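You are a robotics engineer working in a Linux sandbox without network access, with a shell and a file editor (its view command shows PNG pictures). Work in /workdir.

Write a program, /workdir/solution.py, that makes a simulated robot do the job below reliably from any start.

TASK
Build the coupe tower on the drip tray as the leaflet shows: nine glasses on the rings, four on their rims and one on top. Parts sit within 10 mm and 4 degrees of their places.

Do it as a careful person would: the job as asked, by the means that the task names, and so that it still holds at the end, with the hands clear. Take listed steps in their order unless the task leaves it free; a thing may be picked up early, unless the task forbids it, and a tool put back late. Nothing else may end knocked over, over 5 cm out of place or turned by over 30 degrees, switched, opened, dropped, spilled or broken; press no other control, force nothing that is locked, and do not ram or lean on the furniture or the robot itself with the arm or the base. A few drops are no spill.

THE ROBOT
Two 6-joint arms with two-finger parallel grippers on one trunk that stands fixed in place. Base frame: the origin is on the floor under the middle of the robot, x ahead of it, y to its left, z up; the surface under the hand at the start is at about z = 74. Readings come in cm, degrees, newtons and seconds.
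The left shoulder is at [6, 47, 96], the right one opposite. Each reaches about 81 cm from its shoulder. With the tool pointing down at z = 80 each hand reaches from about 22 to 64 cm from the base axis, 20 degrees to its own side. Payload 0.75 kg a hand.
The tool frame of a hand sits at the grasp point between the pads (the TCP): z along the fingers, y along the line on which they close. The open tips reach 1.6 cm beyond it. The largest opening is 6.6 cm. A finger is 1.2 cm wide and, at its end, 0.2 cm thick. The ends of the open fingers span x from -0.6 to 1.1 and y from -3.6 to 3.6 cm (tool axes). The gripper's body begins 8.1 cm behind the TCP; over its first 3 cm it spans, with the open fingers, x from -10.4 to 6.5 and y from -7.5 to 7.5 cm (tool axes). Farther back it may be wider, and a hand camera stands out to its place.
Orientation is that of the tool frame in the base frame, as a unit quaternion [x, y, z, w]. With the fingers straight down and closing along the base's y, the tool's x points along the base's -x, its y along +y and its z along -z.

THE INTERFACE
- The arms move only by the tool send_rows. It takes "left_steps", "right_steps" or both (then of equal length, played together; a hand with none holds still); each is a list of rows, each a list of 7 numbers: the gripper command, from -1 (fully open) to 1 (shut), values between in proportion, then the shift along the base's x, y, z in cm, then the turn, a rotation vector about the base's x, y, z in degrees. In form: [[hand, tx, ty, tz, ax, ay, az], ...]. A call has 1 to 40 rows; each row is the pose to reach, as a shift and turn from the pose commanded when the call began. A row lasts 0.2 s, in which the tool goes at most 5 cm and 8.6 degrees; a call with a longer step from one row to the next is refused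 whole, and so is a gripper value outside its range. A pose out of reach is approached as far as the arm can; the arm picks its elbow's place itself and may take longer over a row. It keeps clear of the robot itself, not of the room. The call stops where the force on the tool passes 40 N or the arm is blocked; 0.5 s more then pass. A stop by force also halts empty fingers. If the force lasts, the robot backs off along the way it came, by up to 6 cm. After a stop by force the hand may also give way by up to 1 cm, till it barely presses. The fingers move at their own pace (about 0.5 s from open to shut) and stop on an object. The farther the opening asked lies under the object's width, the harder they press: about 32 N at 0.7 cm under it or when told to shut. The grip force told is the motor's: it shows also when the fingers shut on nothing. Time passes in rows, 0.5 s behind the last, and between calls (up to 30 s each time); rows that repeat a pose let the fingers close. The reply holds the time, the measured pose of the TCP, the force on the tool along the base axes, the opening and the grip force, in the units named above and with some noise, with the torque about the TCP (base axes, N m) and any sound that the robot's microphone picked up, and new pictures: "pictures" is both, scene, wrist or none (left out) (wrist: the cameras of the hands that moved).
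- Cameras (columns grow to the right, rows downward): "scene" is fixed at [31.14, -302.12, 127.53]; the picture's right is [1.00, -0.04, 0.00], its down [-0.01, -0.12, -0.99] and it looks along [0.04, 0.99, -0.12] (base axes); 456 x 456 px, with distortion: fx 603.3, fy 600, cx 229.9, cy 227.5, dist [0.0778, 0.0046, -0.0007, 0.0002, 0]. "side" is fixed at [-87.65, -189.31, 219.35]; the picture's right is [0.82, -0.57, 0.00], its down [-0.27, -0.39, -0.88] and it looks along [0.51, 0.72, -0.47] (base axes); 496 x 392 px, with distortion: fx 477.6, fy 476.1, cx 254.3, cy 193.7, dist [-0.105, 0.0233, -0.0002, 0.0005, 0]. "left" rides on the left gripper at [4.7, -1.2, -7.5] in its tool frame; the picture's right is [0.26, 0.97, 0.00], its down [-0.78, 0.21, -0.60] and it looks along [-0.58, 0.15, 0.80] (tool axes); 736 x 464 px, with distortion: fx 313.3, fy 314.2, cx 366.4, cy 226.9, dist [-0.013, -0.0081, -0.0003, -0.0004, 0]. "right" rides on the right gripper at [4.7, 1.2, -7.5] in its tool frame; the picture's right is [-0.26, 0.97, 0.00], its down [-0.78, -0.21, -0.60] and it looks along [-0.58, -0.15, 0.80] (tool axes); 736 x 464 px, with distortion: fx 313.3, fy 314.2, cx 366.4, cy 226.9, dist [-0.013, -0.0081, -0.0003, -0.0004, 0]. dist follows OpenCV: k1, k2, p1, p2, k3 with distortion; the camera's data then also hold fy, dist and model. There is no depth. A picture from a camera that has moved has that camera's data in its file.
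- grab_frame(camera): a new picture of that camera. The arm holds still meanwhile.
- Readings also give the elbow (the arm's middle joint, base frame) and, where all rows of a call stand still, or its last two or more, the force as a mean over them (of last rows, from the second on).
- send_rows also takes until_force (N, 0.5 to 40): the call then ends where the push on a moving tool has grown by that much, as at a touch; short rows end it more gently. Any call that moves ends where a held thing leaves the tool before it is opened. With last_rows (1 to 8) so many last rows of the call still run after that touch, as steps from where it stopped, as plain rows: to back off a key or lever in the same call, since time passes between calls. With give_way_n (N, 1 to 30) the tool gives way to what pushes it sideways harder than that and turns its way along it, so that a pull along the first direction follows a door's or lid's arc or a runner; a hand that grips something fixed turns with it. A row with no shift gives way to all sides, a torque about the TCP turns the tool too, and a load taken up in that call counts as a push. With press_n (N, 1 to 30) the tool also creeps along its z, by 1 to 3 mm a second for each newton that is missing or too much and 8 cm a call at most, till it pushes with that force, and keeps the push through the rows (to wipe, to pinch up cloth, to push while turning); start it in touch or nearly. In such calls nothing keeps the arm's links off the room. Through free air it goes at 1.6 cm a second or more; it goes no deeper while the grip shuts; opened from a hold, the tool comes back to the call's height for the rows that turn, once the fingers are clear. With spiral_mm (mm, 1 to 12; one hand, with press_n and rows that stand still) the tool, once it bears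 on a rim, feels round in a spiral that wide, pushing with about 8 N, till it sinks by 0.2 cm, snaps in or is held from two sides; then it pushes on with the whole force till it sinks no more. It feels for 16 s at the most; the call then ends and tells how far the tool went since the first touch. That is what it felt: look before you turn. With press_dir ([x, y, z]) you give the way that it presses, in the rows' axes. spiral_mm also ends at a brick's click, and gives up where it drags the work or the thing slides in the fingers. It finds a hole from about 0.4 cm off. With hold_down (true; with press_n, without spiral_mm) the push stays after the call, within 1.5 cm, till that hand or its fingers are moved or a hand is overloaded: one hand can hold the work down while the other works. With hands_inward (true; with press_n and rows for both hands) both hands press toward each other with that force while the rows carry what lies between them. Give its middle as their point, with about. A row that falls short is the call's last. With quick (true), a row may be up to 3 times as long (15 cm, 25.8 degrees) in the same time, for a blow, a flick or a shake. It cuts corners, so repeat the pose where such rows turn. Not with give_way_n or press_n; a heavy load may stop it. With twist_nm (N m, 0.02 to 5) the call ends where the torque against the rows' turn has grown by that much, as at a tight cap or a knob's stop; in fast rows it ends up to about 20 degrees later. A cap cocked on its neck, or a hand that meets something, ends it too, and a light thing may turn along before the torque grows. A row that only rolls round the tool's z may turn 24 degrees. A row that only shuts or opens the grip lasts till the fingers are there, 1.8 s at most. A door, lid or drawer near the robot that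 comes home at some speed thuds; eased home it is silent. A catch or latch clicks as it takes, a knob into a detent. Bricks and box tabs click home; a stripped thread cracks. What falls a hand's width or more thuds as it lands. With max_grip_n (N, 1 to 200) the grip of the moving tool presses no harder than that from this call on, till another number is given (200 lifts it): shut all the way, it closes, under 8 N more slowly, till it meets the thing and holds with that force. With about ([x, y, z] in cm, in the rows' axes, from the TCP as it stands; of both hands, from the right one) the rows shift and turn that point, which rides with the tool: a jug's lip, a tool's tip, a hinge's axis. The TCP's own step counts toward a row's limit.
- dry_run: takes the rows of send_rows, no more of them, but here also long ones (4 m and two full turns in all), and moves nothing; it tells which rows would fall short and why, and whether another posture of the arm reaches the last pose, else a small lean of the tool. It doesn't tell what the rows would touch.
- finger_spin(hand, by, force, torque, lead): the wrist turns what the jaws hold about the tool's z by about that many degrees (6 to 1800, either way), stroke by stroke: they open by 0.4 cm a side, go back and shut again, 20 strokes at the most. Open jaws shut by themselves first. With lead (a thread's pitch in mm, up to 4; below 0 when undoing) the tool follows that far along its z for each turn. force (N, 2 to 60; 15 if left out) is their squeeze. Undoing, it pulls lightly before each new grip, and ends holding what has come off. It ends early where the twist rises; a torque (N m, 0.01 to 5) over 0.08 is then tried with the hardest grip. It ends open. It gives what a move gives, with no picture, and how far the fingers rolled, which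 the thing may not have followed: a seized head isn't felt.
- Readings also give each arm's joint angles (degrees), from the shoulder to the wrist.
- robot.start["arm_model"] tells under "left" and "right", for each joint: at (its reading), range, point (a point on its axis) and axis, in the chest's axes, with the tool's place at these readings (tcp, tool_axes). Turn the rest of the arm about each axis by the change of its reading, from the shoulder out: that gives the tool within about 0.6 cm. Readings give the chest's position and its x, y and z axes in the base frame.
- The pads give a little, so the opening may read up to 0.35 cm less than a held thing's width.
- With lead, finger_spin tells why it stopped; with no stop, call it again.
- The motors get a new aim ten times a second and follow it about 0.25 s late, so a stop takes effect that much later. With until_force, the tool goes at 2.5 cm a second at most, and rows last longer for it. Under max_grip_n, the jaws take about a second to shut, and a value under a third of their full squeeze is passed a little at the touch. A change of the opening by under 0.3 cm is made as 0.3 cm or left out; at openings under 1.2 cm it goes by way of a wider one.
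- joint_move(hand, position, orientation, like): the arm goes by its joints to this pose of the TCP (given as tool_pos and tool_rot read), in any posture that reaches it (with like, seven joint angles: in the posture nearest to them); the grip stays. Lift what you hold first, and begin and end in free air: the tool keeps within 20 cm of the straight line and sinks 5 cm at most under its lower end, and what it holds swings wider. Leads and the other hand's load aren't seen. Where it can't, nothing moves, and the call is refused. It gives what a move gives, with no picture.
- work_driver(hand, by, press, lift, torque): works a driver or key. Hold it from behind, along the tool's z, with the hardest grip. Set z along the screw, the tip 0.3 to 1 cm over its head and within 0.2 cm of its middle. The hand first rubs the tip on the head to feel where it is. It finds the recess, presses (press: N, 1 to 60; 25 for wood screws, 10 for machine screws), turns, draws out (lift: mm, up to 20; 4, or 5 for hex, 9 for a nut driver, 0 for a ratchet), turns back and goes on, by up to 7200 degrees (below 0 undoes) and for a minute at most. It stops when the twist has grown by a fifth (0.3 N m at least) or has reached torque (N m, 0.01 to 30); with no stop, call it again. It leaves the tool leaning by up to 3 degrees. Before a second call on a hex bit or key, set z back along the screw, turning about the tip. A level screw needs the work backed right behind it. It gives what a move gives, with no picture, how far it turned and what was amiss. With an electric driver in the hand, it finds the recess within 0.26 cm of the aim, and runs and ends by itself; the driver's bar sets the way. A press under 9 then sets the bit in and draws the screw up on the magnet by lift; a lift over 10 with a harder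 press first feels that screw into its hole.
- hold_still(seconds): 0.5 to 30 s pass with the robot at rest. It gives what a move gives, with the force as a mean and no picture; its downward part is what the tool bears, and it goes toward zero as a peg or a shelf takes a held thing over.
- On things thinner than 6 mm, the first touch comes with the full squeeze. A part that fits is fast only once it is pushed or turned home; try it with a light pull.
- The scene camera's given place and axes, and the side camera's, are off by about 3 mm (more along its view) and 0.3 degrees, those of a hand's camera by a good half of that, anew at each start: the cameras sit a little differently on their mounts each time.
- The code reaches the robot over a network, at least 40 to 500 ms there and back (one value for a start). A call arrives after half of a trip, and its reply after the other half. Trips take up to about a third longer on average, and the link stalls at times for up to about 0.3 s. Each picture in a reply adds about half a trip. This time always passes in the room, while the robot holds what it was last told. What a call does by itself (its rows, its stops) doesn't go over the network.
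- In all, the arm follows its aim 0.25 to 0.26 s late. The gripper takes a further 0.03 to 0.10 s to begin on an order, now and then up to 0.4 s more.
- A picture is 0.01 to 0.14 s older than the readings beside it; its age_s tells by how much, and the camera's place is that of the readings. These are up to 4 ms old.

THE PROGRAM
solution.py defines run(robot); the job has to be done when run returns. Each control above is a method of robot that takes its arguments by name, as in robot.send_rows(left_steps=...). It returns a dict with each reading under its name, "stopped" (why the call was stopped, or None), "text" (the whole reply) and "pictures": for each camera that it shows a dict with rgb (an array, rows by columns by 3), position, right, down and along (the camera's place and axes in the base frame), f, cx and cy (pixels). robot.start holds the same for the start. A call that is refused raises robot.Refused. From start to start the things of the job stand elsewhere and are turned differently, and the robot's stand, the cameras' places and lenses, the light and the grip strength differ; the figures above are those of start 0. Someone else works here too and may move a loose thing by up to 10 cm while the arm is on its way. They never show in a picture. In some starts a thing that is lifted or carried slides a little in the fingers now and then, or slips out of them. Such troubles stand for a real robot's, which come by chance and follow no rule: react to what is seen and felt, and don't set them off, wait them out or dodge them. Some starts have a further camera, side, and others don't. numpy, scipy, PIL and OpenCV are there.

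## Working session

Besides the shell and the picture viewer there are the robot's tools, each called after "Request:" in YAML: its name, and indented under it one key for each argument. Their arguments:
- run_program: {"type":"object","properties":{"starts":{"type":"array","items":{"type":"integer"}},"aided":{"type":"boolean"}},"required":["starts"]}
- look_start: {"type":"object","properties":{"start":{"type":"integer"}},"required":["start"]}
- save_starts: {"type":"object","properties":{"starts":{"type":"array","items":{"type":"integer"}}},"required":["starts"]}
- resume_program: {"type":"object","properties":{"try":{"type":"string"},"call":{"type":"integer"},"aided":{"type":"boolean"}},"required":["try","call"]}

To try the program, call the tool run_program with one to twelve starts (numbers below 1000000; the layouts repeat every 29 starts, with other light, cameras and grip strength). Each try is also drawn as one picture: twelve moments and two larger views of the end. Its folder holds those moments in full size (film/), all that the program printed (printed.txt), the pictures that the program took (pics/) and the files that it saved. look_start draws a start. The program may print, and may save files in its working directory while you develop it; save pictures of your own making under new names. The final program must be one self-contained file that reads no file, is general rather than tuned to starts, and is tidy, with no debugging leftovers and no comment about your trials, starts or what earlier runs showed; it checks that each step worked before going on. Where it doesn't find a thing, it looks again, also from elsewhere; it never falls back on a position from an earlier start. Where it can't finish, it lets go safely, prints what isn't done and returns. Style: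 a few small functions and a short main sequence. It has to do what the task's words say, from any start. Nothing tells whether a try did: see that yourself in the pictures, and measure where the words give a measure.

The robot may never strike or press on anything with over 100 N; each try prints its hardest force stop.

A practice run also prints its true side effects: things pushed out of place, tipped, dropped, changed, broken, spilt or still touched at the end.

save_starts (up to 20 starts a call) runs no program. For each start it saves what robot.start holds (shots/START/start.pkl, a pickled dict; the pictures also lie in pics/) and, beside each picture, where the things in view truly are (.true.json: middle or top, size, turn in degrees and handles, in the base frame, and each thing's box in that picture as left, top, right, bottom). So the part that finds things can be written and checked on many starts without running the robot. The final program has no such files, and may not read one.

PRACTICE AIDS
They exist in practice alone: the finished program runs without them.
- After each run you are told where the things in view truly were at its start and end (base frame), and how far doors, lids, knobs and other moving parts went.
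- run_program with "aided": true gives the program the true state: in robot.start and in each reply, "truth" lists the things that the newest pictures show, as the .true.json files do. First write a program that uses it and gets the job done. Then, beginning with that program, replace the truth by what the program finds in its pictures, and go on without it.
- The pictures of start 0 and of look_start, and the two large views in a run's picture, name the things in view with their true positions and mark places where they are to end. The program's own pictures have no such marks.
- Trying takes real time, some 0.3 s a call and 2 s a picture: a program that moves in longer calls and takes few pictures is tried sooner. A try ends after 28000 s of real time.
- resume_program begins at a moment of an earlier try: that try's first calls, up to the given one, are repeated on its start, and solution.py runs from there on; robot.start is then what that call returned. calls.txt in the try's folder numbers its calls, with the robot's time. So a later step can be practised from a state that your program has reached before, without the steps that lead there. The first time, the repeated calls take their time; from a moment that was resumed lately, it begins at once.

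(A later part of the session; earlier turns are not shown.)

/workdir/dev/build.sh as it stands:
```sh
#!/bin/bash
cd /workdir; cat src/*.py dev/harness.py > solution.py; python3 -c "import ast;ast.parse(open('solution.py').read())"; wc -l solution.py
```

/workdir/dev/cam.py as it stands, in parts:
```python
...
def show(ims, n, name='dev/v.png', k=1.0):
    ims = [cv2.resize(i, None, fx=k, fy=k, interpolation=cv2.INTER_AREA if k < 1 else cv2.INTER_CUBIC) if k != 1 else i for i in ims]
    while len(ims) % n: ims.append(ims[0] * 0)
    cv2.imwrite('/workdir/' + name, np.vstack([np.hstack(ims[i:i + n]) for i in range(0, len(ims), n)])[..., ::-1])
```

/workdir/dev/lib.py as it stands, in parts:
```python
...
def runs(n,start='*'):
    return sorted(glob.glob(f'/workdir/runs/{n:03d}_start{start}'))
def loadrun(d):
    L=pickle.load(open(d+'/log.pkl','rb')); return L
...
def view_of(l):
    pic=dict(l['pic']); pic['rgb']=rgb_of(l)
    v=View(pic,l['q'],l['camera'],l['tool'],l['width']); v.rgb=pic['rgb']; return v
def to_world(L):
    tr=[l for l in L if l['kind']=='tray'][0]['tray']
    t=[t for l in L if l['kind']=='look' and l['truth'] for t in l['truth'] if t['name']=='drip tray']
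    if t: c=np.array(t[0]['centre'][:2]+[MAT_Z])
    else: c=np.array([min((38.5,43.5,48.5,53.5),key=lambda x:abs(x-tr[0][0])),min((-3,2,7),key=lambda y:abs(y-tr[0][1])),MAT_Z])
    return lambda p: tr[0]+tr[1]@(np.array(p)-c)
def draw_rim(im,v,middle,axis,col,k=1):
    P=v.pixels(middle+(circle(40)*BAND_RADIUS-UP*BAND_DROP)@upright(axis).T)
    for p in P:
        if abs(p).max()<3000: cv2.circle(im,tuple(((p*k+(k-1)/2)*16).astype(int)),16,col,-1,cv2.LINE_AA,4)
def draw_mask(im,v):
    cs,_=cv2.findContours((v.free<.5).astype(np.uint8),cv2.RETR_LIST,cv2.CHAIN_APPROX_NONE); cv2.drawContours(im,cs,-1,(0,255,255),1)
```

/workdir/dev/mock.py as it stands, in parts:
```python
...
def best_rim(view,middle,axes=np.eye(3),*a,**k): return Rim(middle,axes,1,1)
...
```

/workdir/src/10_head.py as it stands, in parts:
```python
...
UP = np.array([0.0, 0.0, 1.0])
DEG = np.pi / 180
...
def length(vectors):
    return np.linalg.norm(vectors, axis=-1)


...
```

Request:
run_program:
  starts: [3,22]
  aided: true

```text
start 3: the program ran to its end; ended at 896 s after 605 calls; force stops 0; side effects: none; picture: runs/009_start3/film.png
truly, at the start (base frame, cm): coupe middle [24.6, 19.8, 78.4], turned 74.0 degrees; coupe middle [35.8, 20.5, 78.4], turned 69.0 degrees; coupe middle [47.8, 17.0, 78.4], turned 89.0 degrees; coupe middle [46.0, 38.8, 78.4], turned 3.0 degrees; coupe middle [48.1, 26.9, 78.4], turned 80.0 degrees; coupe middle [60.4, 31.6, 78.4], turned 78.0 degrees; coupe middle [32.3, 34.0, 78.4], turned 117.0 degrees; coupe middle [25.2, -21.8, 78.4], turned 72.0 degrees; coupe middle [35.3, -22.5, 78.4], turned 92.0 degrees; coupe middle [46.1, -26.1, 78.4], turned -70.0 degrees; coupe middle [30.7, -31.7, 78.4], turned 90.0 degrees; coupe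 middle [40.9, -41.8, 78.4], turned 6.0 degrees; coupe middle [65.3, -34.5, 78.4], turned 116.0 degrees; coupe middle [29.7, -45.1, 78.4], turned 45.0 degrees; drip tray middle [38.5, -3.0, 74.8], turned -90.0 degrees; tower leaflet middle [65.8, -2.6, 87.3], turned -97.0 degrees
truly, at the end (base frame, cm): coupe middle [38.8, -2.9, 78.9], turned 35.0 degrees; coupe middle [38.5, 4.7, 78.9], turned 52.0 degrees; coupe middle [46.4, 4.8, 78.9], turned 122.0 degrees; coupe middle [34.9, 0.8, 87.8], turned -41.0 degrees; coupe middle [30.7, 5.1, 78.9], turned 69.0 degrees; coupe middle [30.8, -3.1, 78.9], turned 134.0 degrees; coupe middle [42.5, 1.0, 87.8], turned 37.0 degrees; coupe middle [46.4, -2.8, 78.9], turned 99.0 degrees; coupe middle [46.4, -10.9, 78.9], turned 111.0 degrees; coupe middle [38.7, -10.9, 78.9], turned -48.0 degrees; coupe middle [30.6, -10.8, 78.9], turned 116.0 degrees; coupe middle [34.7, -6.9, 87.8], turned 50.0 degrees; coupe middle [43.1, -6.7, 87.8], turned 106.0 degrees; coupe middle [38.7, -3.0, 96.7], turned 148.0 degrees; absinthe glass middle [36.2, -57.5, 79.0], turned 90.0 degrees; absinthe glass middle [26.7, -57.5, 79.0], turned 90.0 degrees
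15 coupes
0 a coupe is not where it was
0 right [-0.04  0.18  0.03] 0.5
1 a coupe is not where it was
1 left [ 0.01 -0.13 -0.08] 0.4
2 right [-0.01  0.03  0.05] 0.6
3 left [0.21 0.06 0.09] 0.2
4 left [-0.04 -0.14  0.07] 0.7
5 right [ 0.08 -0.05  0.08] 0.8
6 left [ 0.12 -0.07  0.03] 0.4
7 left [0.05 0.25 0.07] 0.8
8 right [-0.06  0.01  0.07] 0.7
9 left [-0.05  0.08 -0.03] 0.4
10 right [0.59 0.19 0.01] 0.2
11 left [ 0.27 -0.07  0.07] 0.2
12 right [ 0.13 -0.03  0.04] 0.6
13 right [ 0.2   0.09 -0.24] 1.4

start 22: the program ran to its end; ended at 217 s after 183 calls; force stops 0; side effects: none; picture: runs/009_start22/film.png
truly, at the start (base frame, cm): coupe middle [38.4, 20.0, 78.4], turned 87.0 degrees; coupe middle [53.1, 20.4, 78.4], turned 79.0 degrees; coupe middle [68.6, 38.8, 78.4], turned 149.0 degrees; coupe middle [42.9, 31.3, 78.4], turned 90.0 degrees; coupe middle [54.9, 30.9, 78.4], turned 76.0 degrees; coupe middle [71.4, 18.4, 78.4], turned 4.0 degrees; coupe middle [42.5, 42.8, 78.4], turned -123.0 degrees; coupe middle [38.4, -16.7, 78.4], turned 84.0 degrees; coupe middle [51.1, -16.7, 78.4], turned 79.0 degrees; coupe middle [53.1, -43.4, 78.4], turned -163.0 degrees; coupe middle [44.4, -28.0, 78.4], turned 66.0 degrees; coupe middle [68.2, -38.8, 78.4], turned -82.0 degrees; coupe middle [41.4, -41.9, 78.4], turned 83.0 degrees; coupe middle [55.7, -29.0, 78.4], turned 89.0 degrees; drip tray middle [53.5, 2.0, 74.8], turned -90.0 degrees; absinthe glass middle [41.7, -52.5, 79.0], turned 90.0 degrees
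truly, at the end (base frame, cm): coupe middle [38.4, 20.0, 78.4], turned 87.0 degrees; coupe middle [53.1, 20.4, 78.4], turned 79.0 degrees; coupe middle [68.6, 38.8, 78.4], turned 149.0 degrees; coupe middle [42.9, 31.3, 78.4], turned 90.0 degrees; coupe middle [54.9, 30.9, 78.4], turned 76.0 degrees; coupe middle [71.4, 18.4, 78.4], turned 4.0 degrees; coupe middle [42.5, 42.8, 78.4], turned -123.0 degrees; coupe middle [38.4, -16.7, 78.4], turned 84.0 degrees; coupe middle [51.1, -16.7, 78.4], turned 79.0 degrees; coupe middle [53.1, -43.4, 78.4], turned -163.0 degrees; coupe middle [44.4, -28.0, 78.4], turned 66.0 degrees; coupe middle [68.2, -38.8, 78.4], turned -82.0 degrees; coupe middle [41.4, -41.9, 78.4], turned 83.0 degrees; coupe middle [55.7, -29.0, 78.4], turned 89.0 degrees; absinthe glass middle [41.7, -52.5, 79.0], turned 90.0 degrees; absinthe glass middle [51.2, -52.5, 79.0], turned 90.0 degrees
14 coupes
0 a coupe is not where it was
0 a coupe is not where it was
0 a coupe is not where it was
```

View /workdir/runs/009_start3/film.png

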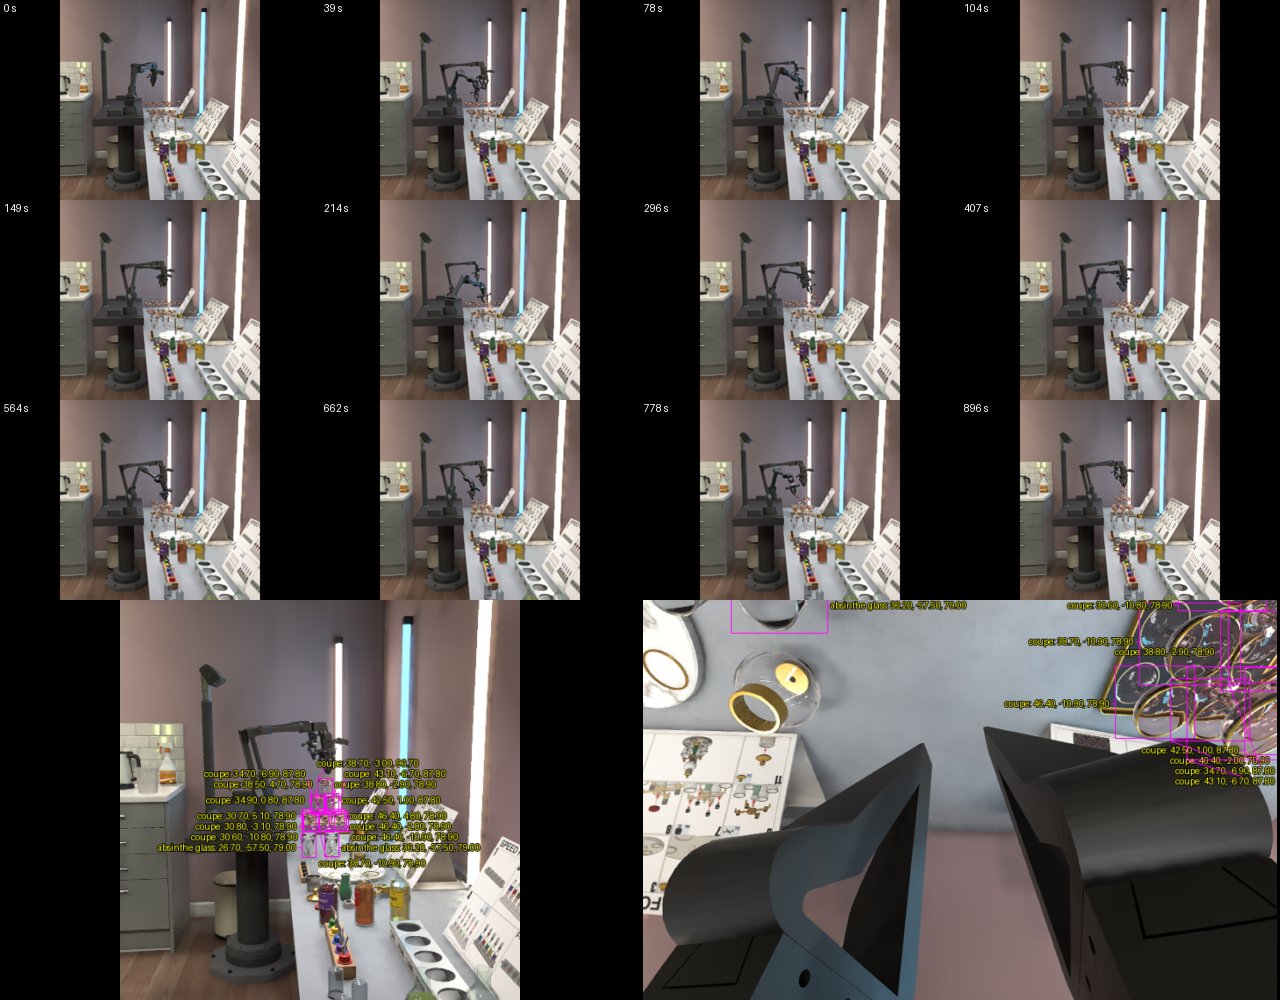

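```bash
cd /workdir
cd dev; cat > t5.py <<'E'
from lib import *
ims=[]
for d in runs(9):
    L=loadrun(d); W=to_world(L); n=0
    for i,l in enumerate(L):
        if l['kind']=='plan': p=l; print(d[-8:],'plan',l['step'],l['arm'],l['rim'],round(l['yaw']/DEG),round(np.arcsin(-l['grip'][1][0,2])/DEG))
        if l['kind']=='look' and l['by'][0]=='pick_up' and p['step']<2:
            v=view_of(l); r=best_rim(v,p['rim']); T=np.array([W(t['centre'])+UP*4.45 for t in l['truth'] if t['name']=='coupe']).reshape(-1,3)
            print('   ',r.middle-p['rim'],round(r.in_view,2),round(r.traced,2),T[length(T-p['rim']).argmin()]-p['rim'] if len(T) else None)
            if not r.found and n<2:
                im=v.rgb.copy(); draw_mask(im,v); draw_rim(im,v,r.middle,r.axes[:,2],(0,0,255)); ims.append(im); n+=1
        if l['kind']=='plan' and l['step']>1: break
show(ims,2)
E
python3 t5.py
```

```text
_start22 plan 0 left [71.69 16.92 82.56] -60 -37
    [-0.04  0.02  0.06] 1.0 0.32 [-0.1   0.12  0.29]Traceback (most recent call last):
  File "/workdir/dev/t5.py", line 11, in <module>
    im=v.rgb.copy(); draw_mask(im,v); draw_rim(im,v,r.middle,r.axes[:,2],(0,0,255)); ims.append(im); n+=1
                                      ~~~~~~~~^^^^^^^^^^^^^^^^^^^^^^^^^^^^^^^^^^^^^
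  File "/workdir/dev/lib.py", line 21, in draw_rim
    P=v.pixels(middle+(circle(40)*BAND_RADIUS-UP*BAND_DROP)@upright(axis).T)
                                                            ^^^^^^^
NameError: name 'upright' is not defined. Did you mean: 'copyright'?
```

View /workdir/dev/v.png

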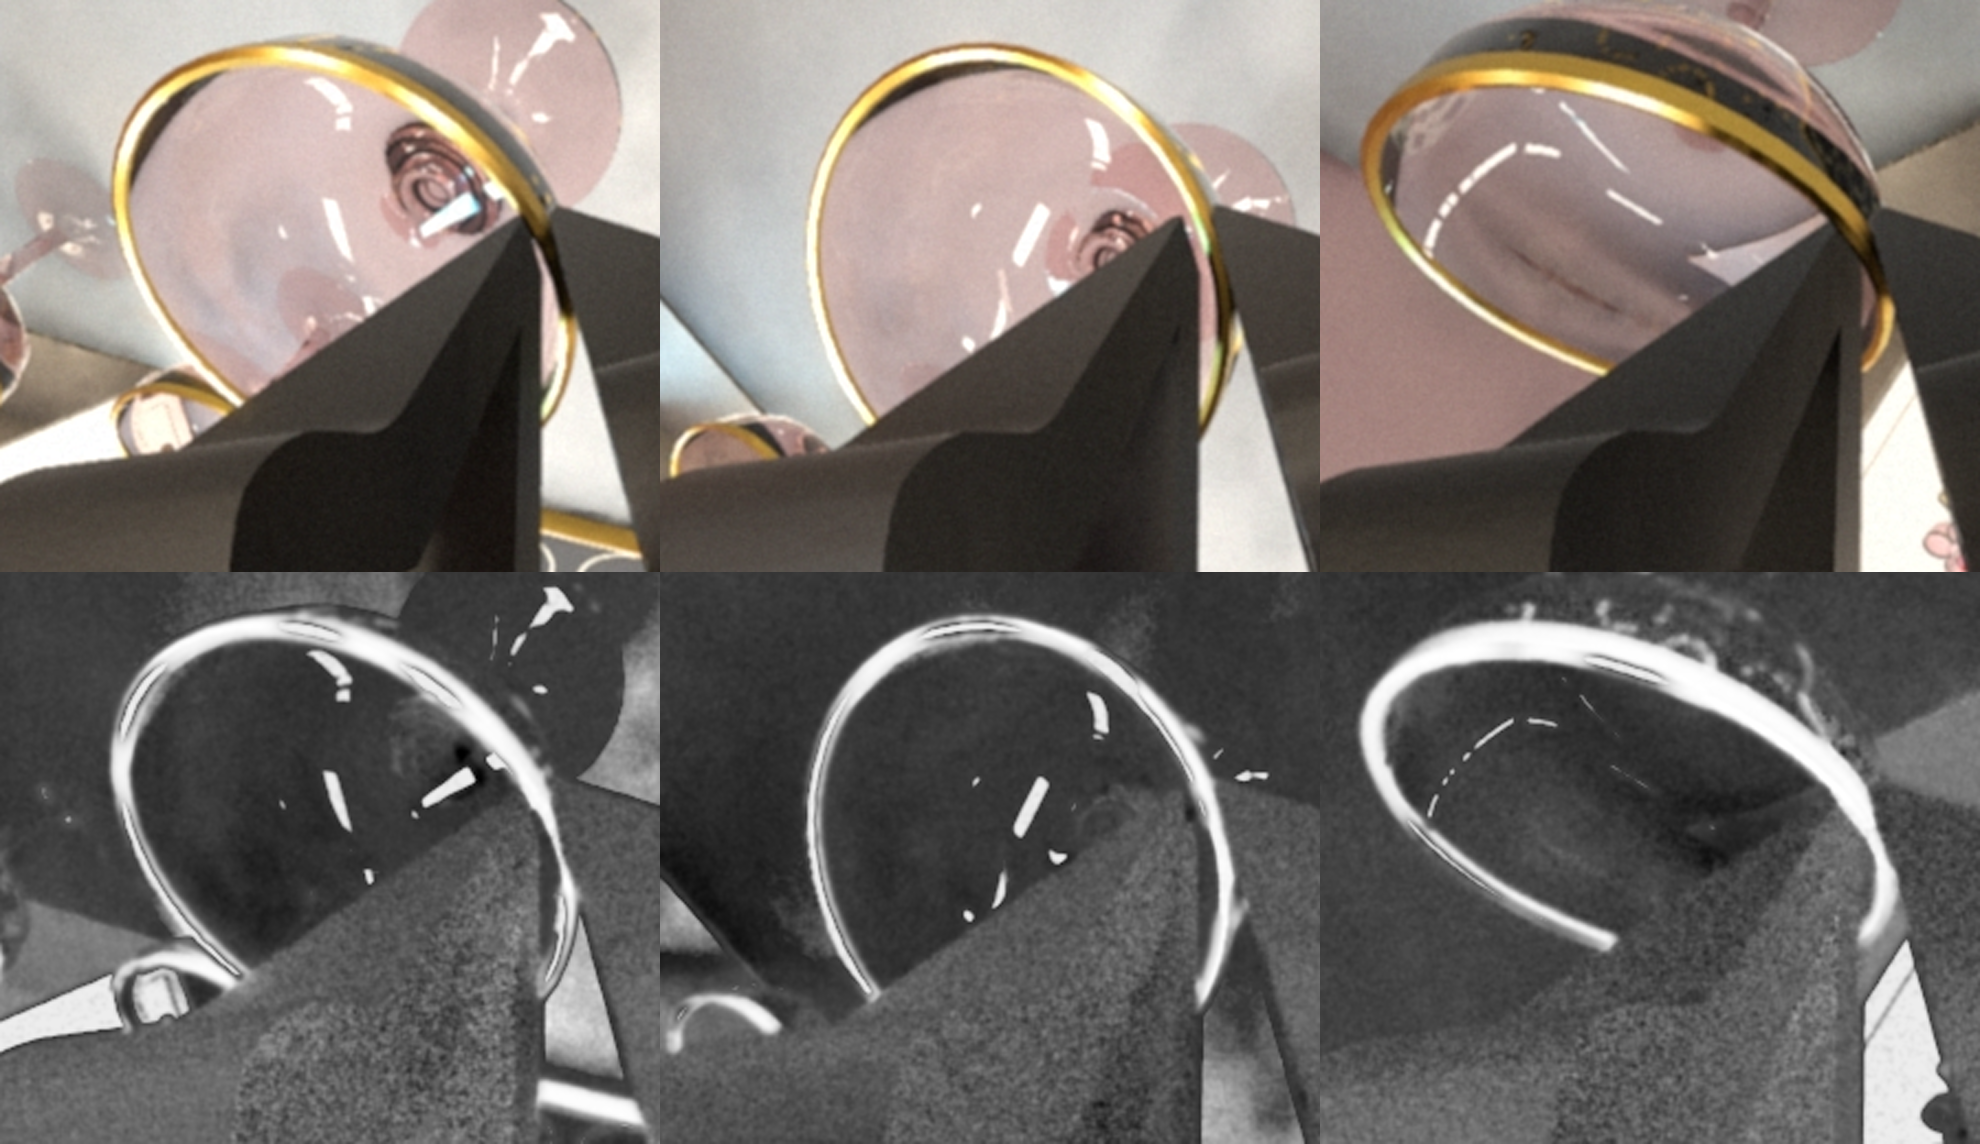

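```bash
cd /workdir/dev; sed -i 's/def draw_rim(im,v,middle,axis,col,k=1):/def draw_rim(im,v,middle,axes,col,k=1):/; s/@upright(axis).T)/@axes.T)/' lib.py; sed -i 's/r.axes\[:,2\]/r.axes/' t5.py; python3 t5.py
```

```text
_start22 plan 0 left [71.69 16.92 82.56] -60 -37
    [-0.04  0.02  0.06] 1.0 0.32 [-0.1   0.12  0.29]
_start22 plan 0 left [71.61 17.   82.64] -60 -37
    [ 0.03  0.   -0.  ] 1.0 0.48 [-0.02  0.04  0.21]
_start22 plan 0 left [71.69 16.97 82.6 ] -60 -37
    [-0.04 -0.    0.02] 1.0 0.39 [-0.1   0.07  0.25]
9_start3 plan 0 right [33.33 -2.75 82.92] 58 0
    [-0.12  0.18 -0.05] 0.96 0.07 [  1.27 -20.48  -0.07]
9_start3 plan 0 right [ 24.55 -22.2   82.72] 53 0
    [-0.07  0.04  0.08] 0.93 0.86 [-0.02  0.04  0.13]
    [-0.05  0.02  0.08] 0.81 0.68 [-0.02  0.04  0.13]
    [-0.09  0.02  0.08] 0.73 0.56 [-0.02  0.04  0.13]
9_start3 plan 1 left [48.59 15.8  82.64] -50 0
    [-0.06 -0.05  0.17] 0.92 0.87 [-0.06 -0.01  0.21]
    [0. 0. 0.] 0.81 0.0 [ 5.04 -2.8   0.21]
9_start3 plan 1 left [53.59 13.   82.77] -106 0
    [-0.03 -0.04 -0.03] 0.9 0.85 [0.05 0.01 0.08]
    [ 0.04 -0.   -0.02] 0.78 0.72 [0.05 0.01 0.08]
    [ 0.05 -0.03 -0.01] 0.74 0.52 [0.05 0.01 0.08]
9_start3 plan 2 right [ 34.41 -23.29  83.09] 40 0
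```

View /workdir/dev/v.png

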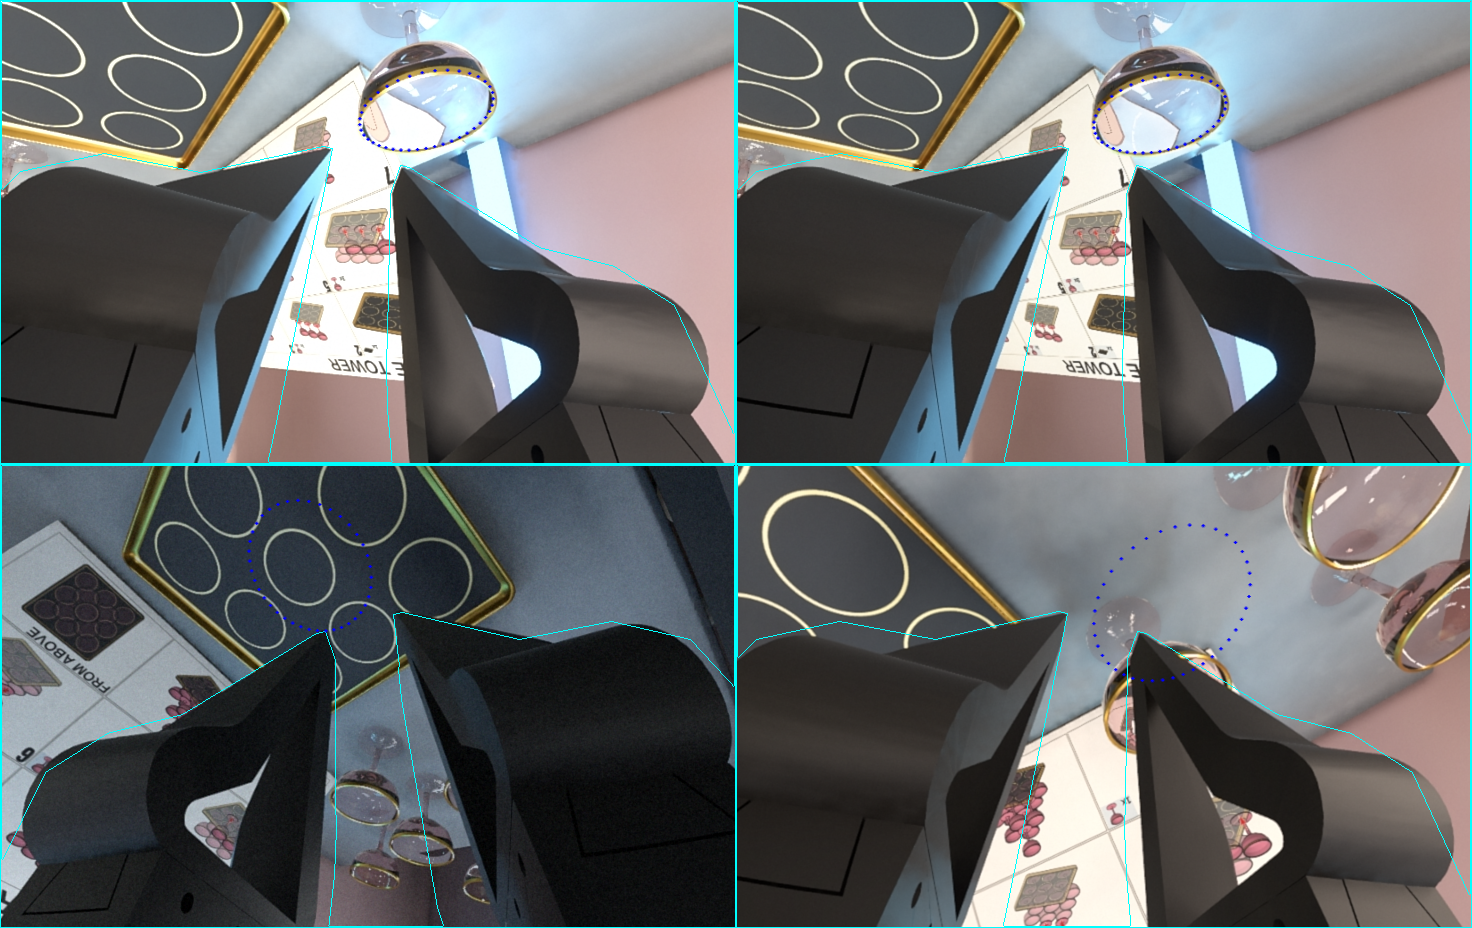

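```bash
cd /workdir/dev; cat > t6.py <<'E'
from lib import *
import sys
for d in runs(int(sys.argv[1]),sys.argv[2]):
    L=loadrun(d); W=to_world(L); steps=list(map(int,sys.argv[3:]))
    for i,l in enumerate(L):
        if l['kind']=='plan':
            p=l
            if p['step'] in steps: print('plan',l['step'],l['arm'],l['rim'],round(l['yaw']/DEG),round(np.arcsin(-l['grip'][1][0,2])/DEG))
        if i==0: p=dict(step=-1)
        if p['step'] not in steps: continue
        if l['kind']=='move' and l['by'][0]=='line' or l['kind']=='move' and l['by'][0]=='carry':
            print('  move',l['n'],l['by'][1] if l['by'][0]=='line' else 'route',l['tool'][0],'err',l['err'],'dq',(l['q']-l['path'][-1])/DEG,'slack',l['slack'].round(1),l['width'],l['stopped'] or '')
        if l['kind']=='fingers': print('  fingers',l['n'],l['width'],l['tool'][0])
        if l['kind']=='held':
            k=L[l['look']]; r=l['rim']; c=r['middle']-r['axes'][:,2]*4.45
            T=[t for t in k['truth'] if t['name']=='coupe']; t=min(T,key=lambda t:length(W(t['centre'])-c))
            tl=k['tool']
            print('      held',round(r['in_view'],2),round(r['traced'],2),'centre-truth',c-W(t['centre']),'tilt',r['axes'][:2,2]/DEG,t['tilt'],'tool',tl[1].T@(r['middle']-tl[0]),tl[1].T@r['axes'][:,2],'truth-place',W(t['centre'])+UP*4.45-p['place'])
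E
python3 t6.py 9 3 0 7 10 13
```

```text
plan 0 right [33.33 -2.75 82.92] 58 0
  fingers 77 2.29 [ 35.54 -39.82 108.53]
  move 79 pick_up [28.74  0.75 92.03] err [0.08 0.38 0.19] dq [ 0.12  0.56 -1.35 -0.13  0.41 -0.06] slack [ 1.  1.  1. -1. -1.  1.] 2.29 
  fingers 82 2.29 [28.7   0.73 91.92]
  move 83 let_go [28.65  0.93 93.  ] err [0.16 0.07 0.11] dq [-0.07  0.31 -0.75 -0.16  0.42  0.  ] slack [ 1.  -1.  -1.  -0.6  1.  -0.6] 2.29 
  move 84 let_go [27.98  1.02 94.29] err [-0.09 -0.07 -0.54] dq [ 0.1   0.34  0.46 -0.1  -0.2   0.27] slack [ 1. -1. -1.  1.  1. -1.] 2.29 
  move 85 let_go [ 26.84   1.75 100.92] err [ 0.03 -0.08  0.27] dq [-0.11 -0.6   0.53  0.16 -0.36 -0.03] slack [ 1.  1. -1. -1.  1. -1.] 2.29 
plan 0 right [ 24.55 -22.2   82.72] 53 0
  fingers 113 2.29 [ 35.88 -39.77 108.42]
  move 115 pick_up [ 20.14 -18.51  91.78] err [-0.04  0.17  0.14] dq [ 0.19  0.03 -0.34 -0.    0.19  0.01] slack [ 1.  1.  1. -1. -1.  1.] 2.29 
  move 117 pick_up [ 21.06 -19.33  86.86] err [-0.02  0.04 -0.  ] dq [ 0.2  -0.02  0.08 -0.3  -0.13  0.24] slack [-1.  1.  1. -1. -1.  1.] 2.29 
  move 119 pick_up [ 21.52 -19.79  84.97] err [ 0.03 -0.11  0.03] dq [-0.08 -0.01 -0.02 -0.04  0.31  0.07] slack [-1.  1.  1. -1. -1.  1.] 2.29 
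  move 120 pick_up [ 21.86 -19.91  83.67] err [ 0.12 -0.04 -0.01] dq [-0.32 -0.01 -0.    0.13 -0.12 -0.3 ] slack [-1.  1.  1. -1. -1.  1.] 2.29 
  move 121 pick_up [ 21.86 -19.91  83.01] err [-0.02  0.06  0.02] dq [-0.02 -0.01 -0.07  0.2  -0.03 -0.35] slack [-0.8  1.   1.  -1.  -1.   1. ] 2.29 
  fingers 123 0.23 [ 21.92 -19.97  82.99]
  move 124 carry [ 21.82 -20.15  84.68] err [-0.1  -0.19 -0.31] dq [-0.03  0.31  0.36  0.06 -0.31  0.12] slack [-0.7 -1.  -1.   1.   1.  -1. ] 0.21 
      held 0.52 0.35 centre-truth [ 0.08 -0.   -0.04] tilt [-1.02 -1.17] 0 tool [ 0.35 -3.28  1.02] [ 0.03 -0.24 -0.97] truth-place [-21.98 -18.21   1.25]
  move 126 carry [ 21.91 -19.69  94.83] err [-0.11  0.17 -0.06] dq [ 0.36  0.33 -0.26 -0.07  0.14  0.73] slack [-1. -1. -1.  1.  1. -1.] 0.21 
      held 0.52 0.34 centre-truth [ 0.09  0.04 -0.08] tilt [-0.32 -0.17] 1 tool [ 0.35 -3.29  1.02] [ 0.04 -0.24 -0.97] truth-place [-21.97 -17.91  11.45]
  move 128 route [42.48 -4.46 86.39] err [ 0.31 -0.34 -0.1 ] dq [-0.51  0.23 -0.27  0.16  0.38 -0.84] slack [-1.  1. -1. -1. -1.  1.] 0.23 
      held 0.52 0.38 centre-truth [ 0.04  0.02 -0.1 ] tilt [0.4 1. ] 2 tool [ 0.34 -3.28  1.07] [ 0.02 -0.24 -0.97] truth-place [-0.54 -1.18  2.95]
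  move 130 carry [42.5  -3.34 84.64] err [-0.24  0.25 -0.12] dq [ 0.41  0.23 -0.17 -0.22  0.04  0.42] slack [ 1.   1.  -1.   0.7 -1.   1. ] 0.23 
      held 0.52 0.4 centre-truth [-0.01  0.03 -0.09] tilt [-0.51  0.12] 1 tool [ 0.35 -3.24  1.01] [ 0.02 -0.23 -0.97] truth-place [-0.5   0.02  1.25]
  move 132 carry [42.87 -3.25 83.97] err [-0.12  0.15  0.04] dq [ 0.17 -0.26  0.42  0.03 -0.53  0.31] slack [-1.  1. -1.  1. -1. -1.] 0.21 
      held 0.52 0.36 centre-truth [ 0.07  0.02 -0.06] tilt [-0.19 -0.17] 1 tool [ 0.34 -3.24  1.03] [ 0.02 -0.23 -0.97] truth-place [-0.2   0.11  0.45]
  move 134 carry [43.08 -3.16 83.6 ] err [-0.02  0.15  0.15] dq [ 0.12 -0.05 -0.18 -0.03 -0.02  0.  ] slack [-1.  1. -1.  1. -1. -1.] 0.21 
      held 0.52 0.42 centre-truth [ 0.07  0.05 -0.11] tilt [-0.22 -0.57] 1 tool [ 0.34 -3.28  1.05] [ 0.02 -0.23 -0.97] truth-place [0.01 0.2  0.15]
  fingers 136 2.31 [43.2  -3.05 83.55]
  move 137 let_go [42.81 -3.07 83.74] err [-0.15 -0.07 -0.78] dq [ 0.1   0.87 -0.16 -0.03  0.14 -0.06] slack [ 1. -1. -1.  1.  1. -1.] 2.31 
  move 138 let_go [42.53 -2.94 86.42] err [ 0.02 -0.03 -0.04] dq [-0.01  0.21 -0.32 -0.06  0.35 -0.1 ] slack [ 1. -1. -1.  1.  1. -1.] 2.31 
  move 139 let_go [41.17 -2.72 92.31] err [ 0.04 -0.07  0.02] dq [-0.13 -0.18  0.28  0.17 -0.19 -0.05] slack [ 1. -1. -1.  1.  1. -1.] 2.31 
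plan 7 left [49.23 25.61 82.68] -47 0
  fingers 377 2.34 [ 37.79  38.05 109.1 ]
  move 379 pick_up [45.44 21.64 91.58] err [ 0.19 -0.02 -0.02] dq [ 0.02  0.01  0.08  0.36 -0.55 -0.14] slack [ 1.  1. -1.  1. -1.  1.] 2.34 
  move 381 pick_up [45.84 22.44 86.65] err [-0.24 -0.02 -0.22] dq [-0.11  0.13  0.2  -0.3   0.1  -0.18] slack [ 1.  1.  1.  1. -1. -1.] 2.34 
  move 383 pick_up [46.36 22.89 84.82] err [-0.08  0.11 -0.11] dq [-0.01  0.09  0.11  0.13  0.18  0.09] slack [ 1.  1.  1.  1. -1. -1.] 2.34 
  move 384 pick_up [46.56 22.97 83.8 ] err [-0.12 -0.02  0.14] dq [-0.1  -0.17 -0.03 -0.12  0.39  0.2 ] slack [ 1.  1.  1.  1. -1. -1.] 2.34 
  move 385 pick_up [46.79 23.2  83.  ] err [-0.01  0.1   0.01] dq [ 0.13 -0.15  0.23 -0.08 -0.17  0.13] slack [ 1.  1.  1.  1. -1. -1.] 2.34 
  fingers 387 0.26 [46.77 23.32 82.9 ]
  move 388 carry [46.97 23.15 84.77] err [ 0.2  -0.17 -0.13] dq [ 0.07  0.31 -0.28 -0.15 -0.46  0.12] slack [ 1. -1. -1. -1.  1.  1.] 0.26 
      held 0.52 0.48 centre-truth [-0.02 -0.17 -0.02] tilt [-2.67  2.34] 2 tool [0.51 3.26 0.75] [ 0.05  0.23 -0.97] truth-place [18.5  21.44  1.55]
  move 390 carry [47.21 23.08 94.74] err [0.09 0.11 0.09] dq [ 0.12 -0.22  0.18  0.16 -0.26 -0.29] slack [ 0.4 -1.  -1.  -1.   1.   1. ] 0.26 
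      held 0.52 0.37 centre-truth [ 0.05 -0.16  0.01] tilt [-0.41 -0.47] 1 tool [0.51 3.23 0.73] [ 0.05  0.22 -0.97] truth-place [18.5  21.54 11.55]
  move 392 route [27.07  3.29 86.18] err [-0.17 -0.15 -0.08] dq [-0.23  0.5  -0.71 -0.09  0.67  0.25] slack [ 1.  1. -1.  1. -1. -1.] 0.26 
      held 0.52 0.36 centre-truth [ 0.01 -0.12 -0.08] tilt [0.36 0.07] 1 tool [0.5  3.27 0.75] [ 0.05  0.23 -0.97] truth-place [-0.87  0.83  2.95]
  move 394 carry [27.74  2.84 84.49] err [ 0.01 -0.01  0.03] dq [ 0.02 -0.05  0.01 -0.02 -0.04 -0.09] slack [ 1.  1. -1.  1. -1. -1.] 0.26 
      held 0.52 0.33 centre-truth [-0.   -0.18 -0.03] tilt [-0.07  0.45] 1 tool [0.5  3.26 0.72] [ 0.06  0.23 -0.97] truth-place [-0.19  0.41  1.25]
  move 396 carry [28.03  2.65 83.55] err [ 0.1   0.   -0.08] dq [ 0.09  0.02  0.14  0.06 -0.34 -0.15] slack [ 1.   1.  -1.   1.  -1.   0.6] 0.26 
      held 0.52 0.33 centre-truth [ 0.03 -0.15  0.01] tilt [-0.01  0.69] 1 tool [0.5  3.29 0.74] [ 0.07  0.23 -0.97] truth-place [0.11 0.2  0.25]
  move 398 carry [28.    2.53 83.39] err [-0.   -0.01  0.26] dq [-0.1  -0.5   0.38  0.27 -0.3  -0.17] slack [-0.2  1.  -1.   1.   1.   1. ] 0.26 
      held 0.52 0.36 centre-truth [-0.01 -0.17  0.04] tilt [-0.27  0.27] 2 tool [0.51 3.28 0.71] [ 0.07  0.23 -0.97] truth-place [0.1  0.1  0.15]
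  fingers 400 2.25 [27.96  2.39 83.26]
  move 401 let_go [27.75  2.21 84.17] err [-0.02 -0.03 -0.06] dq [-0.12  0.42 -0.58  0.17  0.67 -0.15] slack [-1.  -1.  -1.  -0.5  1.   1. ] 2.25 
  move 402 let_go [27.33  1.92 86.19] err [-0.06 -0.02  0.02] dq [ 0.05 -0.17  0.2  -0.3  -0.25  0.02] slack [-1. -1. -1. -1.  1.  1.] 2.25 
  move 403 let_go [26.19  1.07 91.99] err [-0.06  0.02 -0.  ] dq [ 0.01 -0.26  0.41 -0.17 -0.37 -0.07] slack [-1. -1. -1. -1.  1.  1.] 2.25 
plan 10 right [ 64.1  -36.35  82.75] 101 -37
  fingers 477 2.34 [ 35.24 -39.93 109.5 ]
  move 479 pick_up [ 59.99 -43.18  89.41] err [-0.21 -0.12 -0.44] dq [-0.02  0.15  0.4  -0.51 -0.06  0.01] slack [ 1.  1. -1. -1.  1.  1.] 2.34 
  move 481 pick_up [ 60.54 -40.28  86.23] err [ 0.1  -0.11  0.02] dq [-0.22  0.2  -0.23  0.41  0.1  -0.58] slack [ 1.  1.  1.  1. -1. -1.] 2.34 
  move 483 pick_up [ 60.57 -38.98  84.78] err [-0.01  0.04  0.1 ] dq [ 0.08 -0.14  0.01 -0.16  0.02  0.25] slack [ 1.  1.  1.  1. -1.  1.] 2.34 
  move 484 pick_up [ 60.64 -38.21  83.77] err [-0.03 -0.01  0.09] dq [-0.03 -0.13  0.1   0.05  0.07  0.08] slack [ 1.  1.  1.  1. -1. -1.] 2.34 
  move 485 pick_up [ 60.57 -37.81  83.  ] err [-0.15 -0.04 -0.13] dq [-0.07  0.    0.28  0.    0.09  0.1 ] slack [ 1.   1.   0.5  1.  -1.  -1. ] 2.34 
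  fingers 487 0.4 [ 60.59 -37.76  82.95]
  move 488 carry [ 60.71 -37.73  84.4 ] err [ 0.12  0.04 -0.56] dq [ 0.01  0.93 -0.61  0.15 -0.03  0.05] slack [ 0.9 -1.  -1.  -1.   1.   1. ] 0.4 
      held 0.5 0.18 centre-truth [-0.28  0.18  0.09] tilt [ 1.07 -5.13] 4 tool [ 0.15 -3.34  0.72] [-0.51 -0.23 -0.83] truth-place [ 21.92 -28.57  -7.75]
  move 490 carry [ 60.79 -37.4   94.67] err [-0.04  0.   -0.16] dq [-0.01  0.21 -0.06  0.02  0.18 -0.46] slack [ 1. -1. -1. -1.  1.  1.] 0.4 
      held 0.49 0.2 centre-truth [-0.24  0.27  0.08] tilt [ 0.5 -5.8] 4 tool [ 0.13 -3.35  0.66] [-0.5  -0.23 -0.83] truth-place [ 22.03 -28.27   2.65]
  move 492 route [38.15 -9.49 95.47] err [0.07 0.02 0.13] dq [ 0.12 -0.09 -0.23 -0.77 -0.04  1.04] slack [ 1.  1. -1. -1.  1.  1.] 0.4 
      held 0.53 0.17 centre-truth [-0.3  -0.1  -0.71] tilt [-0.85  2.96] 5 tool [ 0.31 -3.13  1.37] [-0.62 -0.23 -0.75] truth-place [-0.48 -0.73  3.45]
  move 494 carry [38.61 -8.94 93.41] err [-0.04  0.03 -0.12] dq [ 0.04  0.17 -0.04  0.04  0.07  0.25] slack [ 0.5  1.  -1.   1.  -1.  -1. ] 0.4 
      held 0.52 0.18 centre-truth [-0.3  -0.03 -0.71] tilt [-0.32  2.23] 4 tool [ 0.27 -3.14  1.38] [-0.62 -0.23 -0.75] truth-place [-0.06 -0.15  1.45]
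  move 496 carry [38.89 -8.61 92.92] err [0.04 0.17 0.19] dq [-0.06  0.02 -0.12  1.08  0.04 -1.16] slack [ 0.4  1.  -1.   1.  -1.  -1. ] 0.4 
      held 0.52 0.17 centre-truth [-0.28  0.05 -0.7 ] tilt [-0.78  1.19] 5 tool [ 0.24 -3.13  1.41] [-0.61 -0.23 -0.76] truth-place [0.26 0.24 0.95]
  move 498 carry [38.98 -8.72 92.25] err [ 0.03 -0.03  0.02] dq [-0.08 -0.05  0.12  0.34 -0.08 -0.44] slack [ 1.   1.   0.4 -1.  -1.   1. ] 0.4 
      held 0.52 0.21 centre-truth [-0.32  0.03 -0.71] tilt [-0.63  2.16] 5 tool [ 0.26 -3.14  1.43] [-0.62 -0.24 -0.75] truth-place [0.35 0.04 0.25]
  fingers 500 2.29 [38.95 -8.75 92.2 ]
  move 501 let_go [38.9  -9.44 93.69] err [ 0.08 -0.06  0.71] dq [-0.1  -0.81 -0.12 -0.38  0.23  0.49] slack [-1. -1.  1. -1.  1.  1.] 2.29 
  move 502 let_go [ 38.71 -10.58  94.6 ] err [0.14 0.03 0.07] dq [-0.17  0.06 -0.05  0.63 -0.14 -0.78] slack [-1. -1.  1. -1.  1.  1.] 2.29 
  move 503 let_go [ 37.65 -14.37  99.19] err [-0.14 -0.04  0.01] dq [ 0.11 -0.28  0.33 -0.1  -0.16 -0.16] slack [-1. -1.  1. -1.  1.  1.] 2.29 
plan 13 right [ 28.15 -45.64  82.72] 4 0
  fingers 575 2.26 [ 35.26 -40.04 109.01]
  move 577 pick_up [ 28.   -39.99  91.65] err [0.   0.05 0.  ] dq [ 0.08  0.16 -0.15  0.05  0.18  0.37] slack [ 1.  1.  1. -1. -1.  1.] 2.26 
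  move 579 pick_up [ 28.02 -41.22  86.83] err [-0.05 -0.01 -0.08] dq [-0.08  0.06  0.13  0.11 -0.18 -0.28] slack [-1.  1.  1. -1. -1.  1.] 2.26 
  move 581 pick_up [ 28.16 -41.7   84.96] err [ 0.04 -0.01  0.02] dq [ 0.31  0.06 -0.02 -0.58  0.07  0.69] slack [-1.  1.  1. -1. -1.  1.] 2.26 
  move 582 pick_up [ 28.08 -41.95  83.7 ] err [-0.05  0.05  0.02] dq [ 0.49 -0.05  0.11 -0.51  0.09  0.88] slack [-1.  1.  1. -1. -1.  1.] 2.26 
  move 583 pick_up [ 28.27 -42.24  83.11] err [ 0.12 -0.07  0.11] dq [-0.52 -0.02 -0.37  0.56  0.34 -1.17] slack [-1.  1.  1. -1. -1. -1.] 2.26 
  fingers 585 0.29 [ 28.23 -42.27  83.07]
  move 586 carry [ 28.08 -42.33  84.98] err [-0.15 -0.05 -0.09] dq [-0.01  0.25  0.    0.11  0.3   0.47] slack [-1. -1. -1.  1.  1. -1.] 0.29 
      held 0.49 0.42 centre-truth [ 0.   -0.01 -0.08] tilt [0.89 0.4 ] 1 tool [ 0.12 -3.21  1.04] [-0.   -0.24 -0.97] truth-place [-10.44 -41.85 -16.25]
  move 588 carry [ 27.96 -42.25  94.98] err [-0.09  0.03  0.03] dq [ 0.06 -0.2   0.1   0.12  0.07 -0.2 ] slack [-0.5 -1.  -1.   1.   1.  -1. ] 0.29 
      held 0.49 0.42 centre-truth [ 0.01  0.03 -0.02] tilt [0.28 0.1 ] 1 tool [ 0.12 -3.17  1.03] [-0.01 -0.23 -0.97] truth-place [-10.43 -41.75  -6.35]
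  move 591 route [ 34.47  -5.22 103.66] err [ 0.12  0.03 -0.72] dq [-0.1   0.57  0.41  0.01 -0.4   0.04] slack [-1.  1. -1.  1.  1. -1.] 0.29 
      held 0.49 0.32 centre-truth [-0.02 -0.04 -0.06] tilt [ 0.64 -0.32] 2 tool [ 0.12 -3.19  1.01] [ 0.01 -0.23 -0.97] truth-place [-0.73 -0.67  2.35]
  move 593 carry [ 34.98  -4.65 102.63] err [0.07 0.07 0.09] dq [-0.15  0.16 -0.45  0.33  0.18 -0.36] slack [ 0.2  1.  -0.3 -1.  -1.   1. ] 0.29 
      held 0.49 0.32 centre-truth [-0.11  0.05 -0.06] tilt [ 0.29 -0.18] 1 tool [ 0.12 -3.19  1.  ] [ 0.01 -0.23 -0.97] truth-place [-0.11 -0.2   1.35]
  move 595 carry [ 35.04  -4.61 101.55] err [-0.08 -0.08 -0.17] dq [ 0.02  0.23 -0.13  0.03  0.5  -0.21] slack [ 1.  1.  1. -1. -1.  1.] 0.29 
      held 0.49 0.3 centre-truth [-0.1   0.04 -0.06] tilt [0.51 0.51] 2 tool [ 0.12 -3.18  0.99] [ 0.01 -0.24 -0.97] truth-place [-0.11 -0.2   0.25]
  move 597 carry [ 35.24  -4.44 101.33] err [ 0.01 -0.01  0.12] dq [ 0.08 -0.17  0.11 -0.26 -0.13 -0.38] slack [ 0.6  1.   1.  -1.  -1.   1. ] 0.29 
      held 0.49 0.32 centre-truth [-0.15  0.01  0.05] tilt [-0.12 -0.34] 1 tool [ 0.12 -3.19  0.92] [ 0.02 -0.24 -0.97] truth-place [0.2  0.09 0.05]
  fingers 599 2.28 [ 35.3   -4.46 101.24]
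  move 600 let_go [ 35.13  -4.5  101.89] err [ 0.06  0.01 -0.33] dq [ 0.01  0.29  0.15 -0.19 -0.16  0.05] slack [ 1.  -1.  -1.  -0.9  1.   0.1] 2.28 
  move 601 let_go [ 34.62  -4.47 103.91] err [ 0.04  0.1  -0.24] dq [ 0.    0.4  -0.21  0.05  0.03 -0.16] slack [ 1.  -1.  -1.   0.9  1.  -1. ] 2.28 
  move 602 let_go [ 32.98  -4.97 110.19] err [-0.16 -0.16  0.22] dq [ 0.13 -0.81  0.94 -0.15 -0.43  0.32] slack [ 1.  1. -1. -1.  1. -1.] 2.28 
```

```bash
cd /workdir/dev; cat > t7.py <<'E'
from lib import *
L=loadrun(runs(9,3)[0]); ims=[]
for i,l in enumerate(L):
    if l['kind']=='plan': p=l
    if l['kind']=='look' and l['by'][0] in('pick_up','measure_grip') and p['step']==10 and l['n'] in(486,489,493,499):
        v=view_of(l); im=v.rgb.copy(); draw_mask(im,v)
        if L[i+1]['kind']=='held': r=L[i+1]['rim']; draw_rim(im,v,r['middle'],r['axes'],(0,0,255))
        ims.append(im[:300,50:550])
show(ims,2,k=2)
E
python3 t7.py
```

```text
(no output)
```

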